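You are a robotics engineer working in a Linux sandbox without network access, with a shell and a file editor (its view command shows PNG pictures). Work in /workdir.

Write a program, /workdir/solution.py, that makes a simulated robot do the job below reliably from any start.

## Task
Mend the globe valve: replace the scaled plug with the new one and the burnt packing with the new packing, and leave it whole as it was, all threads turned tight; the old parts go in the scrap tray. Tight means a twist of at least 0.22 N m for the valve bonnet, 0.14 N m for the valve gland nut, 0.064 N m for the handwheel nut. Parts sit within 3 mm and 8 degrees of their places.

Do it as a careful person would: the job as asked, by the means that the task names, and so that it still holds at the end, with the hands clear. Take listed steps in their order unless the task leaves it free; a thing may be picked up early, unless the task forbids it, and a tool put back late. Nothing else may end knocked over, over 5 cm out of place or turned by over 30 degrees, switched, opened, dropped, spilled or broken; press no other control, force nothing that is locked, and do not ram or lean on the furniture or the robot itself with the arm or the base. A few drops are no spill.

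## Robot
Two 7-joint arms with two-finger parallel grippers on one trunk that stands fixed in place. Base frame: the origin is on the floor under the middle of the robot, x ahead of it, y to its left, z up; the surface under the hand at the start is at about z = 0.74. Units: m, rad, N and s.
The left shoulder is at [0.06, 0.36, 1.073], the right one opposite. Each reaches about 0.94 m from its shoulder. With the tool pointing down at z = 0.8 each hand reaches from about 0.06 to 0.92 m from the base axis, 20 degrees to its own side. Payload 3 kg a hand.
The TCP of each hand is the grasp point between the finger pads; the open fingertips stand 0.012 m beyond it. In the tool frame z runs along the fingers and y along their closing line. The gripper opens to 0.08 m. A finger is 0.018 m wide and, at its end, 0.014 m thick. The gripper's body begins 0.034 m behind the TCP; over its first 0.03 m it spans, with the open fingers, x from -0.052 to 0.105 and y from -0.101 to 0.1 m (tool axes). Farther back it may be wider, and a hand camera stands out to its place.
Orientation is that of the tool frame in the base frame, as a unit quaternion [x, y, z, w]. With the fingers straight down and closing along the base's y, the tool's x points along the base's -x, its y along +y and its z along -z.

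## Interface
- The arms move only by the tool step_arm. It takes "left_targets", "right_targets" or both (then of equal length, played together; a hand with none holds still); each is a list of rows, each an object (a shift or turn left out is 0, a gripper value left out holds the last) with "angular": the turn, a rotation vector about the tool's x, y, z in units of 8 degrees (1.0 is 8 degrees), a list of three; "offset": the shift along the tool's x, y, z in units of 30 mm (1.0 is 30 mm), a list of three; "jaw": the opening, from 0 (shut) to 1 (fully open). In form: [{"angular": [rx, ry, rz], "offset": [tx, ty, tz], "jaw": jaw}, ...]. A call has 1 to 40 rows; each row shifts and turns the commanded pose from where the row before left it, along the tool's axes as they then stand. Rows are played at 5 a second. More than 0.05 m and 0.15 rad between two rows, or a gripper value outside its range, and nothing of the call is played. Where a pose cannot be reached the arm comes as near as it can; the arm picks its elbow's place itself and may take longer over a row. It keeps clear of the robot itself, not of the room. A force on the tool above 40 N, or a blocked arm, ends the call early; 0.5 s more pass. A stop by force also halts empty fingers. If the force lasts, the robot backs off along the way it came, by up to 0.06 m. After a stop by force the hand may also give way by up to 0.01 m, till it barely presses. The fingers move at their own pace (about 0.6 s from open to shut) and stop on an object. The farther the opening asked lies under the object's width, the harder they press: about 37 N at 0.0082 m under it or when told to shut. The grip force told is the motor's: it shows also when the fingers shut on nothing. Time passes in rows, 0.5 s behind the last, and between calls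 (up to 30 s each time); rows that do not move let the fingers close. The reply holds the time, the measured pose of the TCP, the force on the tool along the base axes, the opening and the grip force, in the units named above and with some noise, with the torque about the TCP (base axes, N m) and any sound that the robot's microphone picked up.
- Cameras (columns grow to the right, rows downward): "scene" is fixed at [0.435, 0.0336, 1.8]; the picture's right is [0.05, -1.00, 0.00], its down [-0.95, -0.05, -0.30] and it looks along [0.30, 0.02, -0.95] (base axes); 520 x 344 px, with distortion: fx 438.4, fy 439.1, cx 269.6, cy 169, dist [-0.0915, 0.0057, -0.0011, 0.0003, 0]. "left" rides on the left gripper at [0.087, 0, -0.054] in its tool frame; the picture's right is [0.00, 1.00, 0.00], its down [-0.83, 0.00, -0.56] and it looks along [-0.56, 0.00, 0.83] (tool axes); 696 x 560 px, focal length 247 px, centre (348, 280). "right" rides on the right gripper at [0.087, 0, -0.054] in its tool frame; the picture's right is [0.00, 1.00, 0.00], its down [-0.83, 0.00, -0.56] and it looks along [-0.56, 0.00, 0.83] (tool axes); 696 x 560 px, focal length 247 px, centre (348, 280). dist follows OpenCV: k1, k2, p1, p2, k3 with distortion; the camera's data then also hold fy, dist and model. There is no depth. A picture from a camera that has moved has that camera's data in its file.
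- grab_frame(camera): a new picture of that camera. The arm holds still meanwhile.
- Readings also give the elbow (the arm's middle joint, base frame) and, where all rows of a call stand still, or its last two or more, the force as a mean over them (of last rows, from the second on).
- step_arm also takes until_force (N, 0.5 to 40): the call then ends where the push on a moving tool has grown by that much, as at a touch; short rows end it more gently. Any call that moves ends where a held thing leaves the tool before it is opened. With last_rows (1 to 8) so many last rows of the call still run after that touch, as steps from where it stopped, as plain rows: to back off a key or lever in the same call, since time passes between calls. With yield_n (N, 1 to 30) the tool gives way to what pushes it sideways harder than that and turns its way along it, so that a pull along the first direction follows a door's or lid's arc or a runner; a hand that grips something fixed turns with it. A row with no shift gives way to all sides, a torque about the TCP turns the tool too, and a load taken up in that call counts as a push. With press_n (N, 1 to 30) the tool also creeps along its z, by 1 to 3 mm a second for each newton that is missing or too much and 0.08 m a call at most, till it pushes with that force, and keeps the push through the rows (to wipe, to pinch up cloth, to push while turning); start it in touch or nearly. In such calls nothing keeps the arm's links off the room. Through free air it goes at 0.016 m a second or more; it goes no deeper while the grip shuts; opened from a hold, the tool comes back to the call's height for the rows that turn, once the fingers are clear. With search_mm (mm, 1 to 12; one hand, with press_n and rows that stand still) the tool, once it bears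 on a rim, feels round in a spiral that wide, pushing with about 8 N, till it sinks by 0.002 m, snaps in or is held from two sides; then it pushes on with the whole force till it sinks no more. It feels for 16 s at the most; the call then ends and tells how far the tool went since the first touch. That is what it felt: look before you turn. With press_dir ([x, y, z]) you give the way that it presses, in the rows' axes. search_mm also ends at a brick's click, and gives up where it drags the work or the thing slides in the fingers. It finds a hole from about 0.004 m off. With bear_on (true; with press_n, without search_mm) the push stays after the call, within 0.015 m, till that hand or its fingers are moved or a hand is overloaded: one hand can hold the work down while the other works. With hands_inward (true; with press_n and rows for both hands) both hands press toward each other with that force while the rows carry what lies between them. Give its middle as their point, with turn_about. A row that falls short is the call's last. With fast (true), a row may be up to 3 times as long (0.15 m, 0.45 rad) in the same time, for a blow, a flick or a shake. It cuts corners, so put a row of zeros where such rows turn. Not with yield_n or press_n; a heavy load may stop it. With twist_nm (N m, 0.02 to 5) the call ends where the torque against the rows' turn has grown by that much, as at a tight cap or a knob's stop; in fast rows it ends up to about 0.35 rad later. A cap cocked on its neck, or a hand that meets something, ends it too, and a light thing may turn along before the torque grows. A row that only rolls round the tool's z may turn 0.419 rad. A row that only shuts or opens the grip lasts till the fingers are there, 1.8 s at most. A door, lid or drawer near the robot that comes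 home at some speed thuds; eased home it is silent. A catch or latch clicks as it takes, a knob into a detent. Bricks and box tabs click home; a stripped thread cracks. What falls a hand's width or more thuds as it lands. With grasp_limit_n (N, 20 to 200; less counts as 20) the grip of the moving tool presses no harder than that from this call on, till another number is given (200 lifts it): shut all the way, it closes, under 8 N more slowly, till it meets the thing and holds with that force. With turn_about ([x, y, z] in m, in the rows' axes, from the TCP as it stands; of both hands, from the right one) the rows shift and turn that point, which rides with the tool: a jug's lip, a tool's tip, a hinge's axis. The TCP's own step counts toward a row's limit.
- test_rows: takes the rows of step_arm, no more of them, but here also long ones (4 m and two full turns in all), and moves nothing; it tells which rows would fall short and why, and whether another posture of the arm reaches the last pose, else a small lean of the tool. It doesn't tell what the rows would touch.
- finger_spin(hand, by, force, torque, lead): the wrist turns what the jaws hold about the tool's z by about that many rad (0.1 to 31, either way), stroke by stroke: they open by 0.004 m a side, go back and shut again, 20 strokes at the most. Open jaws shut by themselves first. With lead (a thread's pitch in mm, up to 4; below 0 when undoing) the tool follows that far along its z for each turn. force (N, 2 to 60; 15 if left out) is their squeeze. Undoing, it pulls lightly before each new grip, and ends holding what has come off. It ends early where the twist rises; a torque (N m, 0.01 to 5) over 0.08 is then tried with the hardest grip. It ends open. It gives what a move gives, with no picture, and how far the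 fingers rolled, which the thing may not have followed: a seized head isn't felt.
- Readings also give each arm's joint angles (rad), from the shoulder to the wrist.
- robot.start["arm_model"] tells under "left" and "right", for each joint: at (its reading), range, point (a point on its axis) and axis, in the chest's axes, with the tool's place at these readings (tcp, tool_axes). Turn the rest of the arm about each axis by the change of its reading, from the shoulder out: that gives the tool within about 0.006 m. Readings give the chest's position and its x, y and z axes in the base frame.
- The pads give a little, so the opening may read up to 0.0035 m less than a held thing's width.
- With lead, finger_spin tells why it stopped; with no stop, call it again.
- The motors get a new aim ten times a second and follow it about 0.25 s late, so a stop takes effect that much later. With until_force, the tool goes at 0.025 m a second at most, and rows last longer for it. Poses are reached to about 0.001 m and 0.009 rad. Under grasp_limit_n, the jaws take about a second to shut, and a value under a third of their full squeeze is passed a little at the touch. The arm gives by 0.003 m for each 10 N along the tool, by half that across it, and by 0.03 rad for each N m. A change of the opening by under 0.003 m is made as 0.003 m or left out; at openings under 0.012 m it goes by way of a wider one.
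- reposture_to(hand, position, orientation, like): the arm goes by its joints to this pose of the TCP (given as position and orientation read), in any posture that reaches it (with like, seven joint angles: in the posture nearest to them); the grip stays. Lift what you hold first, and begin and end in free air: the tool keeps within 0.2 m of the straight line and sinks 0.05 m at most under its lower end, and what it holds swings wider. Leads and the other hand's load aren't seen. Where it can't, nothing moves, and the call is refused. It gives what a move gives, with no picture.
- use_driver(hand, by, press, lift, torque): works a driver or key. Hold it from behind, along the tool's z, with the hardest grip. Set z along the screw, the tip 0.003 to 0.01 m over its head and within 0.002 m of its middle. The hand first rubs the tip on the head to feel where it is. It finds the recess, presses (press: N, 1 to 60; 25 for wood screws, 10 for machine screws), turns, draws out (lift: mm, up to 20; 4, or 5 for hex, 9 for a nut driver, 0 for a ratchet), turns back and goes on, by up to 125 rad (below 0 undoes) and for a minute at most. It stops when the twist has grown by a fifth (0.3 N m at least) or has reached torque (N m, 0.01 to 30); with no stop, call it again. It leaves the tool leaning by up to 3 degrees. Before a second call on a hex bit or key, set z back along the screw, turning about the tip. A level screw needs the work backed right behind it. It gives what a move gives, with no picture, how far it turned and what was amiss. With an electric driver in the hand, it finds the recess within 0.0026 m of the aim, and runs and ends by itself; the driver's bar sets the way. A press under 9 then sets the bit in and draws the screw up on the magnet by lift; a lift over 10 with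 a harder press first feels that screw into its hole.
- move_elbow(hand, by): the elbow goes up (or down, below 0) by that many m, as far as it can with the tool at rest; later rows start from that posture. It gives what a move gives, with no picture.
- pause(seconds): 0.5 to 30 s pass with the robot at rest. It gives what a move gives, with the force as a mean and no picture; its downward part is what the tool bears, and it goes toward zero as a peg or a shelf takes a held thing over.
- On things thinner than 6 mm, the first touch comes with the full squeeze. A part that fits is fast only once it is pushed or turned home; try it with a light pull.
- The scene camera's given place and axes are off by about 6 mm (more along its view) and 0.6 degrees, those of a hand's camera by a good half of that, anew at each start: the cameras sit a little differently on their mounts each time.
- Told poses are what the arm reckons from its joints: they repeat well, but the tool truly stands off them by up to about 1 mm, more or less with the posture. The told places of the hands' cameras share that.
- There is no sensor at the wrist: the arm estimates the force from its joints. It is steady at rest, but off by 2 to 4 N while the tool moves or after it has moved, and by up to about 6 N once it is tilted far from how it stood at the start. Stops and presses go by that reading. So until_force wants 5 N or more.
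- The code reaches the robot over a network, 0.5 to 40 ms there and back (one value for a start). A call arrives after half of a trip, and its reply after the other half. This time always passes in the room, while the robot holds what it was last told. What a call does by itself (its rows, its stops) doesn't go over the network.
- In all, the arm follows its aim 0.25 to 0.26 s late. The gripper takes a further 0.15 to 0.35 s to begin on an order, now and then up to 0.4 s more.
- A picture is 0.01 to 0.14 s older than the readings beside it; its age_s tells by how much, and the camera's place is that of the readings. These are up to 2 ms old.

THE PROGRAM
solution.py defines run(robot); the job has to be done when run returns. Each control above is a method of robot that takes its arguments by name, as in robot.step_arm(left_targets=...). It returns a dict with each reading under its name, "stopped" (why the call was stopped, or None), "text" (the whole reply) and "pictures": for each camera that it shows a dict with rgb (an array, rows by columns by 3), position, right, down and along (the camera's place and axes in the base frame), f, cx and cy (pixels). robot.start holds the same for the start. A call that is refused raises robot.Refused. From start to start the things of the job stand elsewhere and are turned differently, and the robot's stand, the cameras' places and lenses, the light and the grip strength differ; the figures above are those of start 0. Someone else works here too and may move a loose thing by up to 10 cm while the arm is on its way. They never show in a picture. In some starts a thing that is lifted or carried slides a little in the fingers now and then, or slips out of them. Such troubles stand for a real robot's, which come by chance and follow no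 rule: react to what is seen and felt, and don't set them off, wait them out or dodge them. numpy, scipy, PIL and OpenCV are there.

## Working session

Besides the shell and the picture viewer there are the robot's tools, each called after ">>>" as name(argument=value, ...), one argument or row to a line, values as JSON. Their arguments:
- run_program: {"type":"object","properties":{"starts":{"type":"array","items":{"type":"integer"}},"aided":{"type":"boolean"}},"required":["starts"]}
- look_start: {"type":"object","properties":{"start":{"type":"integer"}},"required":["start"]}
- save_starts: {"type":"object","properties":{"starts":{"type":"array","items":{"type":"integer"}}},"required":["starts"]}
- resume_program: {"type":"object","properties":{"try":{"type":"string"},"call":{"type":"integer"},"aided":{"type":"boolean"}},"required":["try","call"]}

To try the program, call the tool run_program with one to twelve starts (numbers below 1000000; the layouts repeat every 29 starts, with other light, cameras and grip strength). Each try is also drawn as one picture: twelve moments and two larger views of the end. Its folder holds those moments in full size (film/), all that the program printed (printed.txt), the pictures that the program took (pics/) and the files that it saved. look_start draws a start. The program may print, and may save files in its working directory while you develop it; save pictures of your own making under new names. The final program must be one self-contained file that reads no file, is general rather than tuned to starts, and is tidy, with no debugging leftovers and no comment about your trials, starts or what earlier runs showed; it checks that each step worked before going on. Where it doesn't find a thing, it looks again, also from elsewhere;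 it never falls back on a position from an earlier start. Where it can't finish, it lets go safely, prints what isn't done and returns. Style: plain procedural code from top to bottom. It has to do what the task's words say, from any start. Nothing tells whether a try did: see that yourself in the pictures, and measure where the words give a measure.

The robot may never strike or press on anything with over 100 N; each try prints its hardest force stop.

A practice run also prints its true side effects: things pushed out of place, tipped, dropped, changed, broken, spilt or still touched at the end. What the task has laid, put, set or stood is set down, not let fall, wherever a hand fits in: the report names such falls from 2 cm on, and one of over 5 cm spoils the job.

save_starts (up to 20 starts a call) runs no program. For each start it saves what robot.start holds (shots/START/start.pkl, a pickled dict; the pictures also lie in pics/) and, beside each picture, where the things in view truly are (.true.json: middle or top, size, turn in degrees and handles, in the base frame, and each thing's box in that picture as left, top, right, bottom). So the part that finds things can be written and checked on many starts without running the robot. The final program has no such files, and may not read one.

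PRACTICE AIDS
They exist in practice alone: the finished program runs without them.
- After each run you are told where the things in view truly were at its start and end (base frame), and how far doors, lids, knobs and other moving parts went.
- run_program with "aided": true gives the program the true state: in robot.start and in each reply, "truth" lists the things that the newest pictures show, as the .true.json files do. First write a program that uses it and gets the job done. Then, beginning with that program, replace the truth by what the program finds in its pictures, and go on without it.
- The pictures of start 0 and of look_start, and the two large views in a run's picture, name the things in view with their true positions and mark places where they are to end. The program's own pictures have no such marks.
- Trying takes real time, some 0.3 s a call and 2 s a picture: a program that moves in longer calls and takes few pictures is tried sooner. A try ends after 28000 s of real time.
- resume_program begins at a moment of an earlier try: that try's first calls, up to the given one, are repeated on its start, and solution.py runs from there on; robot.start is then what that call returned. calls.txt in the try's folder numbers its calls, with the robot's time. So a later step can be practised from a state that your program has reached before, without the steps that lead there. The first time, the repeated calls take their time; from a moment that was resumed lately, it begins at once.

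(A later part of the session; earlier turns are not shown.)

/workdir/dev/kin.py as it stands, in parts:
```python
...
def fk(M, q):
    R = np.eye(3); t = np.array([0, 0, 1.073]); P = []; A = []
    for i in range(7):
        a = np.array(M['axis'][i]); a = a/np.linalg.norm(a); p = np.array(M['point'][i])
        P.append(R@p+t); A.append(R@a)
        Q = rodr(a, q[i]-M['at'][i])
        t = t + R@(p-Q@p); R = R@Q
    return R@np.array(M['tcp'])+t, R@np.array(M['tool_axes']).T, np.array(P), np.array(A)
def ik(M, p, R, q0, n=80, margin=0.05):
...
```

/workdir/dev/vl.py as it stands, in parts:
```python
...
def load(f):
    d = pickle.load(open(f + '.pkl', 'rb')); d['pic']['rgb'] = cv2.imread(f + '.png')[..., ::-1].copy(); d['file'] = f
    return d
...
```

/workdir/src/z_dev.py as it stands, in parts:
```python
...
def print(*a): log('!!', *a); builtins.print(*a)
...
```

View /workdir/pics/m.png

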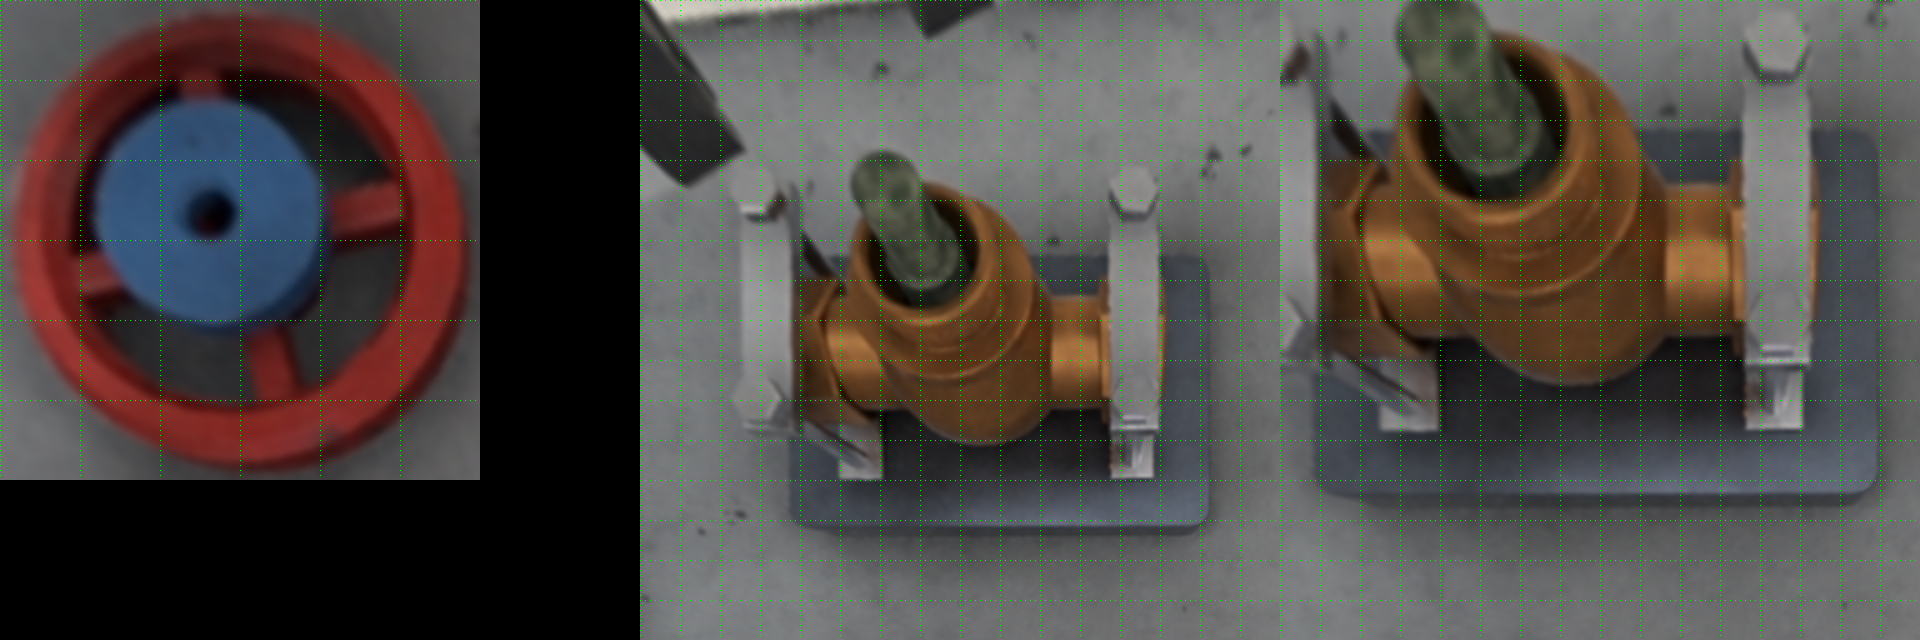

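```bash
cd /workdir; python - <<'E'
import pickle,numpy as np,sys
from scipy.spatial.transform import Rotation as Rot
exec(open('dev/kin.py').read())
np.set_printoptions(precision=3,suppress=True)
M=pickle.load(open('shots/0/start.pkl','rb'))['arm_model']['right']
for q in ([-0.13,0.65,0.8,1.69,-0.53,1.03,0.31],[0.03,0.87,0.8,1.29,-0.62,1.23,-2.4],[0.01,0.58,0.61,1.7,-0.39,0.99,0.24],[-0.82,-0.38,1.23,2.43,0.46,0.91,0.08]):
    q=np.array(q); p,R,_,_=fk(M,q); like=q.copy(); like[[0,2,4]]=np.arctan2(p[1]+.36,p[0]-.06),0,0
    q2=ik(M,p,R,like); dev=np.array([fk(M,q+(q2-q)*t)[0]-p for t in np.linspace(0,1,11)])
    print(q2,dev[5]*1000)
E
grep -h -A6 "> hold_wheel" runs/031_start*/log.txt | grep -c pic; grep -h "fingers rolled\|finger_spin\|fing n" runs/030_start1/log.txt | cut -c1-250 | head -8
```

```text
[ 0.489  0.488  0.054  1.714 -0.031  0.939  0.016] [ -9.452   0.74  -24.878]
[ 0.523  0.703  0.05   1.319 -0.035  1.12  -2.673] [-11.682   3.385 -27.105]
[ 0.496  0.492  0.038  1.713 -0.028  0.941  0.023] [ -4.484  -0.153 -13.175]
[ 0.367 -0.129  0.062  2.45   0.013  0.832  0.413] [ 0.862  5.311 35.273]
6
  #324 [556] r fing n=0 {'by': 7, 'force': 30, 'torque': 0.33, 'lead': 1.5} p=[ 0.6339 -0.0199  0.8844] yaw=78 t=0 d=[-0.1  0.1 -1.2] F=[0.8, 0.5, 0.8] Mz=-0.03 w=0.0458 q7=-0.021
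       | fingers rolled: 6.999
  #325 [569] r fing n=0 {'by': 7, 'force': 30, 'torque': 0.33, 'lead': 1.5} p=[ 0.6339 -0.0198  0.8843] yaw=37 t=0 d=[ 0.   0.1 -0.1] F=[-1.1, -0.7, 0.5] Mz=-0.03 w=0.0448 q7=0.223
       | fingers rolled: 0.035
  #393 [713] r fing n=0 {'by': 7, 'force': 30, 'torque': 0.13, 'lead': 0.8} p=[ 0.6344 -0.0193  0.9221] yaw=74 t=0 d=[ 0.4  0.7 -0. ] F=[0.0, 0.6, 0.9] Mz=-0.24 w=0.0282 q7=-0.002
       | fingers rolled: 6.999
  #394 [742] r fing n=0 {'by': 7, 'force': 30, 'torque': 0.13, 'lead': 0.8} p=[ 0.6331 -0.0196  0.9214] yaw=33 t=0 d=[-1.3 -0.3 -0.7] F=[0.0, 1.2, 1.1] Mz=-0.09 w=0.0282 q7=0.656
       | fingers rolled: 6.999
```

```bash
cd /workdir; ls; ls src dev; wc -l src/*; cat src/a_head.py src/b_motion.py
```

```text
dev
pics
runs
shots
solution.py
src
start0
dev:
build.sh
cal1.py
cfg.json
col.py
cons.py
hough.py
hshow.py
kin.py
lay.py
lib0.py
lib1.py
lib2.py
mont.py
pad1.py
pad2.py
pad3.py
prof.py
rect.py
sum.sh
t1.py
t2.py
track.py
vl.py

src:
a_head.py
b_motion.py
c_room.py
d_see.py
d_truth.py
e_handle.py
f_valve.py
g_job.py
z_dev.py
   67 src/a_head.py
  195 src/b_motion.py
   77 src/c_room.py
  162 src/d_see.py
   54 src/d_truth.py
  171 src/e_handle.py
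  221 src/f_valve.py
  121 src/g_job.py
   81 src/z_dev.py
 1149 total
"""Mends a globe valve: strips it, swaps its plug and packing, and builds it up again."""
import cv2
import numpy as np
from scipy.optimize import least_squares
from scipy.spatial.transform import Rotation

TABLE = 0.74
SIDE = {'left': 1, 'right': -1}
OTHER = {'left': 'right', 'right': 'left'}
UP = np.array([0.0, 0.0, 1.0])
DOWN = np.diag([-1.0, 1.0, -1.0])
TURN = 2 * np.pi
TRAVEL = TABLE + 0.23
REACH = 0.79
FINGERTIP = 0.012
FAINT = 0.015   # the slope of brightness, per pixel, at which an edge begins to count

# Metres. grip: the TCP over the part's foot; seat: the foot over the table in the whole valve.
PARTS = {
    'nut': dict(tall=0.013, wide=0.017, jaws=0.016, grip=0.0145, seat=0.169),
    'wheel': dict(tall=0.014, wide=0.056, jaws=0.0535, grip=0.013, seat=0.155),
    'gland': dict(tall=0.032, wide=0.029, jaws=0.0288, grip=0.033, seat=0.112),
    'follower': dict(tall=0.009, wide=0.017, jaws=0.0166, grip=0.0135, seat=0.131),
    'old packing': dict(tall=0.011, wide=0.017, jaws=0.0166, grip=0.0135, seat=0.120),
    'new packing': dict(tall=0.011, wide=0.017, jaws=0.0166, grip=0.0135, seat=0.120),
    'bonnet': dict(tall=0.048, wide=0.042, jaws=0.028, grip=0.040, seat=0.072),
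    'spindle': dict(tall=0.0915, wide=0.042, jaws=0.0099, grip=0.065, seat=0.084),
    'old plug': dict(tall=0.050, wide=0.021, jaws=0.0112, grip=0.047, seat=0.048),
    'new plug': dict(tall=0.050, wide=0.021, jaws=0.0112, grip=0.047, seat=0.048),
}
# Half sections of the turned parts: radius and height in millimetres.
PACKING = [[(0, 0), (5.5, 0), (8.6, 0.3), (8.6, 10.7), (5.5, 11), (0, 11)]]
PLUG = [[(0, 0), (4, 0), (4, 8), (10.6, 14.5), (10.6, 17.7), (7.4, 20.5), (7.4, 34.5), (5.7, 35), (5.7, 49.5), (0, 50)]]
SECTIONS = {
    'body': [[(0, 72), (20.2, 72), (14.2, 75.5), (14.2, 82), (11.5, 82), (0, 82)]],
    'bonnet': [[(0, 0), (20.7, 0), (20.7, 15.6), (14.5, 21.2), (13.7, 39.5), (9.3, 40), (9.3, 47.5), (5.8, 48), (0, 48)]],
    'spindle': [[(0, 0), (4.9, 0), (4.9, 71.3), (2.3, 80), (2.3, 91), (0, 91.5)]],
    'follower': [[(0, 0), (5.7, 0), (8.5, 0.4), (8.5, 8.6), (5.7, 9), (0, 9)]],
    'gland': [[(0, 0), (14.6, 0.8), (14.6, 31), (5.6, 32), (0, 32)]],
    'wheel': [[(21, 2.7), (25.8, 0), (27.6, 2.9), (27.6, 7.2), (22.7, 10), (21, 7.3)],
              [(0, 10), (12.6, 10), (12.6, 13.7), (3, 14), (0, 14)]],
    'nut': [[(0, 4), (8.7, 4.3), (8.7, 12.8), (3, 13), (0, 13)]],
    'old packing': PACKING, 'new packing': PACKING, 'old plug': PLUG, 'new plug': PLUG,
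}
# Turns of each thread and its pitch.
THREADS = {'nut': (6, 0.0008), 'gland': (4, 0.0013), 'bonnet': (4, 0.0015)}
PAD_SHIFT = np.array([-0.0004, 0, -0.0024])
BONNET_LIFT = 0.006
SPINDLE_TIP = 0.1755
LOWEST_OVER_SPINDLE = SPINDLE_TIP - 0.032

link = {}       # the robot and its newest readings
aim = {}        # hand: pose as x, y, z, yaw and the two parts of its lean
command = {}    # hand: position and axes that the robot has been told to hold
held = {}       # hand: name, foot and axes of the part in the tool's frame
loose = {}      # name: foot and axes of a part that is off the valve
fitted = {}     # name: height of the foot over the table, for parts on the valve
cameras = {}    # hand: shift and turn of the camera on its mount, and the table's colour in it
scene = {}      # valve, tray, board and leaflet


class Setback(Exception):
    """A step did not work."""


class Slip(Setback):
    """A part left the fingers."""


# ---------------------------------------------------------------- poses and motion

def spin(angle):
    return Rotation.from_rotvec([0, 0, angle]).as_matrix()


def heading(angle):
    return np.array([np.cos(angle), np.sin(angle), 0.0])


def make_pose(point, yaw, tilt=0.0, toward=None):
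    """Tool pose with this yaw, its fingers tilted from straight down toward a direction."""
    toward = yaw if toward is None else toward
    return np.array([*point, yaw, tilt * np.sin(toward), -tilt * np.cos(toward)])


def axes_of(pose):
    return Rotation.from_rotvec([pose[4], pose[5], 0]).as_matrix() @ spin(pose[3]) @ DOWN


def swing(start, end):
    """The shortest turn from one direction to another, as a rotation vector."""
    normal = np.cross(start, end)
    size = np.linalg.norm(normal)
    return normal / max(size, 1e-12) * np.arctan2(size, start @ end)


def pose_of(point, axes, near_yaw):
    lean = swing(-UP, axes[:, 2])
    flat = Rotation.from_rotvec(-lean).as_matrix() @ axes @ DOWN
    yaw = near_yaw + wrap(np.arctan2(flat[1, 0], flat[0, 0]) - near_yaw)
    return np.array([*point, yaw, lean[0], lean[1]])


def wrap(angle, period=TURN):
    return (angle + period / 2) % period - period / 2


def shifted(pose, by):
    return np.array([*(pose[:3] + by), *pose[3:]])


def at_height(pose, z):
    return shifted(pose, UP * (z - pose[2]))


def reading(hand, name):
    return link['readings'][f'{hand}_{name}']


def tool(hand):
    return np.array(reading(hand, 'position')), Rotation.from_quat(reading(hand, 'orientation')).as_matrix()


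def from_shoulder(hand, point):
    return np.asarray(point)[:2] - link['shoulder'][hand][:2]


def bearing(hand, point):
    x, y = from_shoulder(hand, point)
    return np.arctan2(y, x)


def distance(hand, point):
    return np.linalg.norm(from_shoulder(hand, point))


def mid_yaw(hand, point):
    """The yaw at which the wrist's last joint stands in the middle of its range."""
    return bearing(hand, point) + SIDE[hand] * np.mean(link['roll range'][hand])


def call(control, **arguments):
    try:
        reply = getattr(link['robot'], control)(**arguments)
    except link['robot'].Refused as refusal:
        raise Setback(f'{control} was refused: {refusal}')
    if 'time' in reply:
        link['readings'] = reply
    return reply


def adopt_measured(hand):
    point, axes = tool(hand)
    aim[hand] = pose_of(point, axes, aim[hand][3])
    command[hand] = point, axes


def plan(hand, poses, step, turn):
    """Rows through the poses, rounded as the robot rounds them, and where they end."""
    last, (point, axes), rows = aim[hand], command[hand], []
    for pose in poses:
        change = pose - last
        count = int(np.ceil(max(np.linalg.norm(change[:3]) / step, np.linalg.norm(change[3:]) / turn, 1) - 1e-6))
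        for k in range(1, count + 1):
            between = last + change * k / count
            offset = np.round(axes.T @ (between[:3] - point), 4)
            angular = np.round(Rotation.from_matrix(axes.T @ axes_of(between)).as_rotvec(), 3)
            point, axes = point + axes @ offset, axes @ Rotation.from_rotvec(angular).as_matrix()
            rows.append({'offset': (offset / 0.03).tolist(), 'angular': (angular / np.radians(8)).tolist()})
        last = pose
    return rows, (point, axes)


def reachable(hand, *poses):
    rows, _ = plan(hand, poses, 0.25, 0.5)
    try:
        return 'fall short' not in call('test_rows', **{hand + '_targets': rows[:40]})['text']
    except Setback:
        return False


def jaw_row(opening):
    return {'jaw': float(np.clip(opening / 0.08, 0, 1))}


def play(hand, rows, **options):
    """Plays rows. True if a touch that was asked for ended them; any other stop is a setback."""
    for first in range(0, len(rows), 40):
        reply = call('step_arm', **{hand + '_targets': rows[first:first + 40]}, **options)
        stopped = reply['stopped'] or ''
        short = 'out of reach' in reply['text']
        if stopped or short:
            break
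    if short or (stopped and "row's line" not in reply['text']):
        adopt_measured(hand)
    if hand in held and reading(hand, 'opening') < 0.4 * PARTS[held[hand]['name']]['jaws']:
        adopt_measured(hand)
        name = held.pop(hand)['name']
        loose[name] = {'foot': np.array([*aim[hand][:2], TABLE]), 'axes': np.eye(3), 'lost': True}
        raise Slip(f'the {name} slipped out of the fingers')
    if short or (stopped and 'until_force' not in options):
        raise Setback(f'the {hand} arm did not get through: {stopped or "out of reach"}')
    return bool(stopped)


def move(hand, *poses, step=0.045, turn=0.13, before=(), after=(), opening=None, **options):
    rows, command[hand] = plan(hand, poses, step, turn)
    aim[hand] = poses[-1]
    if opening is not None:
        rows[0].update(jaw_row(opening))
    return play(hand, [*before, *rows, *after], **options)


def glide(hand, pose, opening=None):
    """A move through free air; it also trims away drift between the plan and the readings."""
    rolling = abs(pose[3] - aim[hand][3]) > 0.6
    step = 0.045 if hand in held else 0.06
    move(hand, pose, step=step, turn=0.3 if rolling else 0.18, opening=opening, fast=True)
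    (point, axes), (seen_point, seen_axes) = command[hand], tool(hand)
    error = Rotation.from_matrix(seen_axes @ axes.T).as_rotvec()
    command[hand] = point + 0.1 * (seen_point - point), Rotation.from_rotvec(0.1 * error).as_matrix() @ axes


def feel(hand, pose, force=6, step=0.002):
    """Goes slowly and straight to a pose. True if it touched something on the way."""
    start = aim[hand]
    way = (pose - start)[:3] / max(np.linalg.norm((pose - start)[:3]), 1e-9)
    touched = move(hand, pose, step=step, until_force=force)
    if touched and aim[hand] is pose:
        back = way * (way @ (tool(hand)[0] - pose[:3]))
        aim[hand] = shifted(pose, back)
        command[hand] = command[hand][0] + back, command[hand][1]
    return touched


def set_jaws(hand, opening):
    play(hand, [jaw_row(opening)])
    return reading(hand, 'opening')


def rise(hand):
    if aim[hand][2] < TRAVEL - 0.03:
        glide(hand, at_height(aim[hand], TRAVEL))


def travel(hand, pose, opening=None):
    """Up, across and down to a pose, with the other arm out of the way."""
    go_home(OTHER[hand])
    link['home'].discard(hand)
    rise(hand)
    glide(hand, at_height(pose, max(pose[2], TRAVEL)), opening)
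    if pose[2] < TRAVEL - 1e-4:
        glide(hand, pose)


def go_home(hand):
    if hand not in link['home'] and hand != link['holding']:
        rise(hand)
        point = link['shoulder'][hand] + [0.36, 0.04 * SIDE[hand], 0.03]
        glide(hand, at_height(aim[hand], max(aim[hand][2], TRAVEL + 0.06)))
        glide(hand, make_pose(point, 0.0))
        link['home'].add(hand)
```

```bash
cd /workdir; cat src/c_room.py src/d_see.py
```

```text
# ---------------------------------------------------------------- room for the hand

def box_points(xs, ys, zs, spacing=0.012):
    grid = [np.linspace(a, b, int(abs(b - a) / spacing) + 2) for a, b in (xs, ys, zs)]
    return np.stack(np.meshgrid(*grid), -1).reshape(-1, 3)


HAND_BODY = np.vstack([
    box_points((-0.02, 0.02), (-0.10, 0.10), (-0.10, -0.034)),
    box_points((-0.052, -0.028), (-0.03, 0.03), (-0.078, -0.042)),
    box_points((0.074, 0.108), (-0.022, 0.022), (-0.08, -0.047)),
    box_points((0.02, 0.074), (-0.022, 0.022), (-0.08, -0.062)),
    box_points((-0.045, 0.045), (-0.045, 0.045), (-0.26, -0.10), 0.02),
])


def finger_points(opening):
    pad = box_points((-0.009, 0.009), (0, 0.014), (-0.006, FINGERTIP), 0.007)
    bar = box_points((-0.009, 0.009), (0.004, 0.016), (-0.034, -0.006), 0.007)
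    bar[:, 1] -= 0.7 * (bar[:, 2] + 0.006)
    finger = np.vstack([pad, bar]) + [0, opening / 2, 0]
    return np.vstack([finger, finger * [1, -1, 1]])


def box_gap(points, middle, yaw, size, top):
    local = (points - [*middle[:2], 0]) @ spin(yaw)
    beyond = np.column_stack([np.abs(local[:, :2]) - np.array(size) / 2, points[:, 2] - top])
    return np.linalg.norm(np.maximum(beyond, 0), axis=1) + np.minimum(beyond.max(1), 0)


def rod_gap(points, foot, axis, length, radius):
    along = (points - foot) @ axis
    across = np.linalg.norm(points - foot - np.outer(along, axis), axis=1)
    beyond = np.column_stack([across - radius, np.abs(along - length / 2) - length / 2])
    return np.linalg.norm(np.maximum(beyond, 0), axis=1) + np.minimum(beyond.max(1), 0)


def gap(points, skip=(), flat_things=True):
    """Distance of each point from the nearest known thing on the table."""
    valve, yaw = scene['valve'], scene['valve yaw']
    gaps = [box_gap(points, valve, yaw, (0.09, 0.14), TABLE + 0.018),
            box_gap(points, valve, yaw, (0.076, 0.116), TABLE + 0.066),
            rod_gap(points, valve, UP, 0.082, 0.025)]
    gaps += [rod_gap(points, valve + UP * z, UP, PARTS[name]['tall'], PARTS[name]['wide'] / 2)
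             for name, z in fitted.items()]
    gaps += [rod_gap(points, part['foot'], part['axes'][:, 2], PARTS[name]['tall'], PARTS[name]['wide'] / 2)
             for name, part in loose.items() if name not in skip and not part.get('lost')]
    if 'leaflet' in scene:
        middle, yaw, width = scene['leaflet']
        local = (points - middle) @ spin(yaw)
        gaps.append(np.maximum(0.38 * local[:, 2] - 0.92 * local[:, 0], np.abs(local[:, 1]) - width / 2))
    if flat_things:
        gaps += [box_gap(points, *scene[name], TABLE + 0.022) for name in ('board', 'tray') if name in scene]
    return np.min(gaps, 0)


def room(pose, opening, skip=()):
    """How much room the hand has at a pose and on its way down to it."""
    axes = axes_of(pose)
    body = HAND_BODY @ axes.T + pose[:3]
    fingers = finger_points(opening) @ axes.T + pose[:3]
    least = min(body[:, 2].min() - TABLE + 0.004, gap(body).min(), gap(fingers, skip, False).min() + 0.004)
    return min(least, gap(np.vstack([body, fingers]) + UP * 0.06).min() + 0.004)


def free_spot(hands, margin=0.06):
    """A bare place in front of the valve that these hands reach."""
    valve = scene['valve']
    spots = box_points((-0.29, -0.13), (-0.3, 0.3), (0, 0), 0.01)[::2] + valve
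    spots[:, 2] = TABLE
    cost = np.linalg.norm(spots - valve, axis=1) + 10 * np.maximum(margin - gap(spots), 0) + 5 * cluttered(spots)
    for hand in hands:
        away = np.linalg.norm(spots[:, :2] - link['shoulder'][hand][:2], axis=1)
        cost += 0.3 * np.abs(away - 0.5) + 20 * np.maximum(away - 0.72, 0) + 20 * np.maximum(0.36 - away, 0)
    return spots[np.argmin(cost)]


# ---------------------------------------------------------------- pictures

def view_of(picture, camera, point, axes):
    """A picture taken with the tool at this pose: the camera's place, even colours and maps of the edges."""
    colours = cv2.GaussianBlur(picture['rgb'].astype(np.float32), (0, 0), 0.7) / camera['white']
    dx, dy = (cv2.Sobel(np.sqrt(colours + 0.05), cv2.CV_32F, *order, scale=0.125) for order in ((1, 0), (0, 1)))
    edges = np.dstack([(dx * dx - dy * dy).mean(2), (2 * dx * dy).mean(2), (dx * dx + dy * dy).mean(2)])
    grain = cv2.GaussianBlur(edges[..., :2] / (edges[..., 2:] + FAINT ** 2), (0, 0), 0.6)
    return dict(eye=point + axes @ camera['place'], axes=axes @ camera['axes'], focal=picture['f'],
                centre=np.array([picture['cx'], picture['cy']]) - 0.5, colours=colours, edges=edges, grain=grain,
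                clear=np.ones(colours.shape[:2], np.float32))


def project(view, points):
    local = (points - view['eye']) @ view['axes']
    return view['centre'] + view['focal'] * local[..., :2] / np.maximum(local[..., 2:], 1e-3)


def back_project(view, pixels, z):
    rays = np.insert((pixels - view['centre']) / view['focal'], 2, 1, axis=-1) @ view['axes'].T
    return view['eye'] + rays * (z - view['eye'][2]) / np.minimum(rays[..., 2:], -0.05)


def sample(image, pixels, method=cv2.INTER_LINEAR):
    """Values of an image at an array of pixels with one or two leading axes."""
    if pixels.ndim == 2:
        return sample(image, pixels[None], method)[0]
    return cv2.remap(image, pixels.astype(np.float32), None, method)


def blank_out(view, points):
    hull = cv2.convexHull(np.clip(project(view, points), -3000, 3000).astype(np.int32))
    cv2.fillConvexPoly(view['clear'], hull, 0)


def look(hand):
    """A new view from a hand, with the parts of it that the hands hide left out."""
    call('pause', seconds=0.5)
    point, axes = tool(hand)
    view = view_of(call('grab_frame', camera=hand)['pictures'][hand], cameras[hand], point, axes)
    fingers = finger_points(reading(hand, 'opening'))
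    for side in (-1, 1):
        for part in (fingers[:, 2] >= -0.006, fingers[:, 2] <= -0.006):
            blank_out(view, point + fingers[part & (side * fingers[:, 1] > 0)] @ axes.T)
    blank_out(view, point + box_points((-0.03, 0.03), (-0.1, 0.1), (-0.08, -0.03)) @ axes.T)
    return view


# ---------------------------------------------------------------- fitting outlines to edges

def dashes(corners, spacing=0.0012):
    """An outline is a set of short dashes, each given by its two ends. These run along a path."""
    paths = [np.linspace(a, b, int(np.linalg.norm(np.subtract(b, a)) / spacing) + 2)
             for a, b in zip(corners, corners[1:])]
    return np.vstack([np.stack([path[:-1], path[1:]], 1) for path in paths])


def ring(radius, z, spacing=0.0012):
    angles = np.linspace(0, TURN, int(TURN * radius / spacing) + 8)
    path = np.column_stack([radius * np.cos(angles), radius * np.sin(angles), np.full(len(angles), z)])
    return np.stack([path[:-1], path[1:]], 1)


def unhidden(sections, outline, eye):
    """The dashes that a turned shape does not hide from the eye."""
    solid = np.zeros((800, 140), np.uint8)
    for section in sections:
        cv2.fillPoly(solid, [np.round(4000 * section).astype(np.int32)], 1)
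    solid = cv2.erode(solid, np.ones((3, 3), np.uint8))
    middle = outline.mean(1)
    way = (eye - middle) / np.linalg.norm(eye - middle, axis=1, keepdims=True)
    rays = middle[:, None] + way[:, None] * np.arange(0.001, 0.09, 0.001)[:, None]
    places = 4000 * np.dstack([np.hypot(rays[..., 0], rays[..., 1]), rays[..., 2]])
    return outline[~sample(solid, places, cv2.INTER_NEAREST).any(1)]


def turned_outline(sections, eye):
    """The rims and the sides of a turned shape as seen from a point in its own frame."""
    outline = [ring(radius, z) for section in sections for radius, z in section if radius > 0]
    toward, away = np.arctan2(eye[1], eye[0]), np.hypot(eye[0], eye[1])
    for section in sections:
        for (r0, z0), (r1, z1) in zip(section, section[1:]):
            if z1 > z0 + 0.002:
                cosine = (r0 + (r1 - r0) / (z1 - z0) * (eye[2] - z0)) / max(away, 1e-6)
                for angle in toward + np.array([-1, 1]) * np.arccos(cosine) if abs(cosine) < 1 else []:
                    outline.append(dashes([r0 * heading(angle) + UP * z0, r1 * heading(angle) + UP * z1]))
    return unhidden(sections, np.vstack(outline), eye)


def normals_of(pixels):
    """Unit normals of projected dashes, and their doubled angles as the edge maps hold them."""
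    angle = np.arctan2(*(pixels[:, 0] - pixels[:, 1]).T * [[-1], [1]])
    return np.column_stack([np.cos(angle), np.sin(angle)]), np.column_stack([np.cos(2 * angle), np.sin(2 * angle)])


def match(view, outline, shifts):
    """How well an outline lies on edges of the picture, from -1 to 1, for each of some shifts."""
    doubled = normals_of(project(view, outline + shifts.mean(0)))[1]
    pixels = project(view, outline.mean(1) + shifts[:, None])
    clear = sample(view['clear'], pixels)
    agreement = (sample(view['grain'], pixels) * doubled).sum(2) * clear
    return agreement.sum(1) / np.maximum(clear.sum(1), 0.6 * len(outline))


def snap(view, pixels, reach):
    """For each projected dash, the best edge across it: its pixel, the normal and a weight."""
    middle, (normal, doubled) = pixels.mean(1), normals_of(pixels)
    steps = np.arange(-reach, reach + 0.1, 0.25)
    edges = sample(view['edges'], middle[:, None] + steps[:, None] * normal[:, None], cv2.INTER_CUBIC)
    strength = (edges[..., :2] * doubled[:, None]).sum(2).clip(0)
    inner = strength[:, 1:-1]
    worth = (inner >= strength[:, :-2]) * (inner > strength[:, 2:]) * inner / (inner + 4 * FAINT ** 2)
    best = (worth * np.exp(-(steps[1:-1] / reach) ** 2)).argmax(1)
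    weight = worth[np.arange(len(best)), best] * sample(view['clear'], middle)
    return middle + steps[1:-1][best, None] * normal, normal, weight


def settle(view, pixels_of, guess, spread):
    """Adjusts some values, each free by about its spread, till the outline lies on the edges."""
    values = guess = np.array(guess, float)
    for reach in (3.5, 2.5, 1.75, 1.75):
        target, normal, weight = snap(view, pixels_of(values), reach)

        def errors(trial):
            misses = ((pixels_of(trial).mean(1) - target) * normal).sum(1)
            return np.append(weight * misses / (1 + misses ** 2) ** 0.25, 2 * (trial - guess) / spread)
        values = least_squares(errors, values, x_scale=spread, diff_step=None, max_nfev=8).x
    return values


def grid(reach, spacing, height=0.0):
    return box_points((-reach, reach), (-reach, reach), (-height, height), spacing)[::1 if height else 2]


def pad_outline(opening):
    """The straight edges of the two black pads, in the tool's frame."""
    pad = np.vstack([dashes(np.array(path) / 1000 + PAD_SHIFT, 0.0007) for path in (
        [(9, 1.8, 12), (9, 9.38, 12), (9, 9.38, -2.4)],
        [(7, 7.96, -3.39), (-7.44, 7.96, -3.39), (-7.44, -0.24, -3.39), (-7.44, -0.24, 1.6)])]) + [0, opening / 2, 0]
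    return np.vstack([pad, pad * [1, -1, 1]])


def calibrate(hand):
    """Finds how the camera really sits on the hand from where it sees the pads. False if it can't make them out."""
    picture = call('grab_frame', camera=hand)['pictures'][hand]
    point, axes = tool(hand)
    camera = {'place': axes.T @ (picture['position'] - point),
              'axes': axes.T @ np.column_stack([picture['right'], picture['down'], picture['along']]),
              'white': np.median(picture['rgb'][:280].reshape(-1, 3), 0).astype(np.float32)}
    view = view_of(picture, camera, np.zeros(3), np.eye(3))
    pads, shifts = pad_outline(reading(hand, 'opening')), grid(0.013, 0.001, 0.013)
    scores = np.concatenate([match(view, pads[::2], some) for some in np.array_split(shifts, 4)])

    def roll(values):
        return Rotation.from_rotvec(values[3] * camera['axes'][:, 2]).as_matrix()
    values = settle(view, lambda trial: project(view, pads @ roll(trial).T + trial[:3]),
                    [*shifts[scores.argmax()], 0], np.full(4, 0.01))
    camera.update(place=roll(values).T @ (camera['place'] - values[:3]), axes=roll(values).T @ camera['axes'])
    cameras[hand] = camera
    return scores.max() > 0.6
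```

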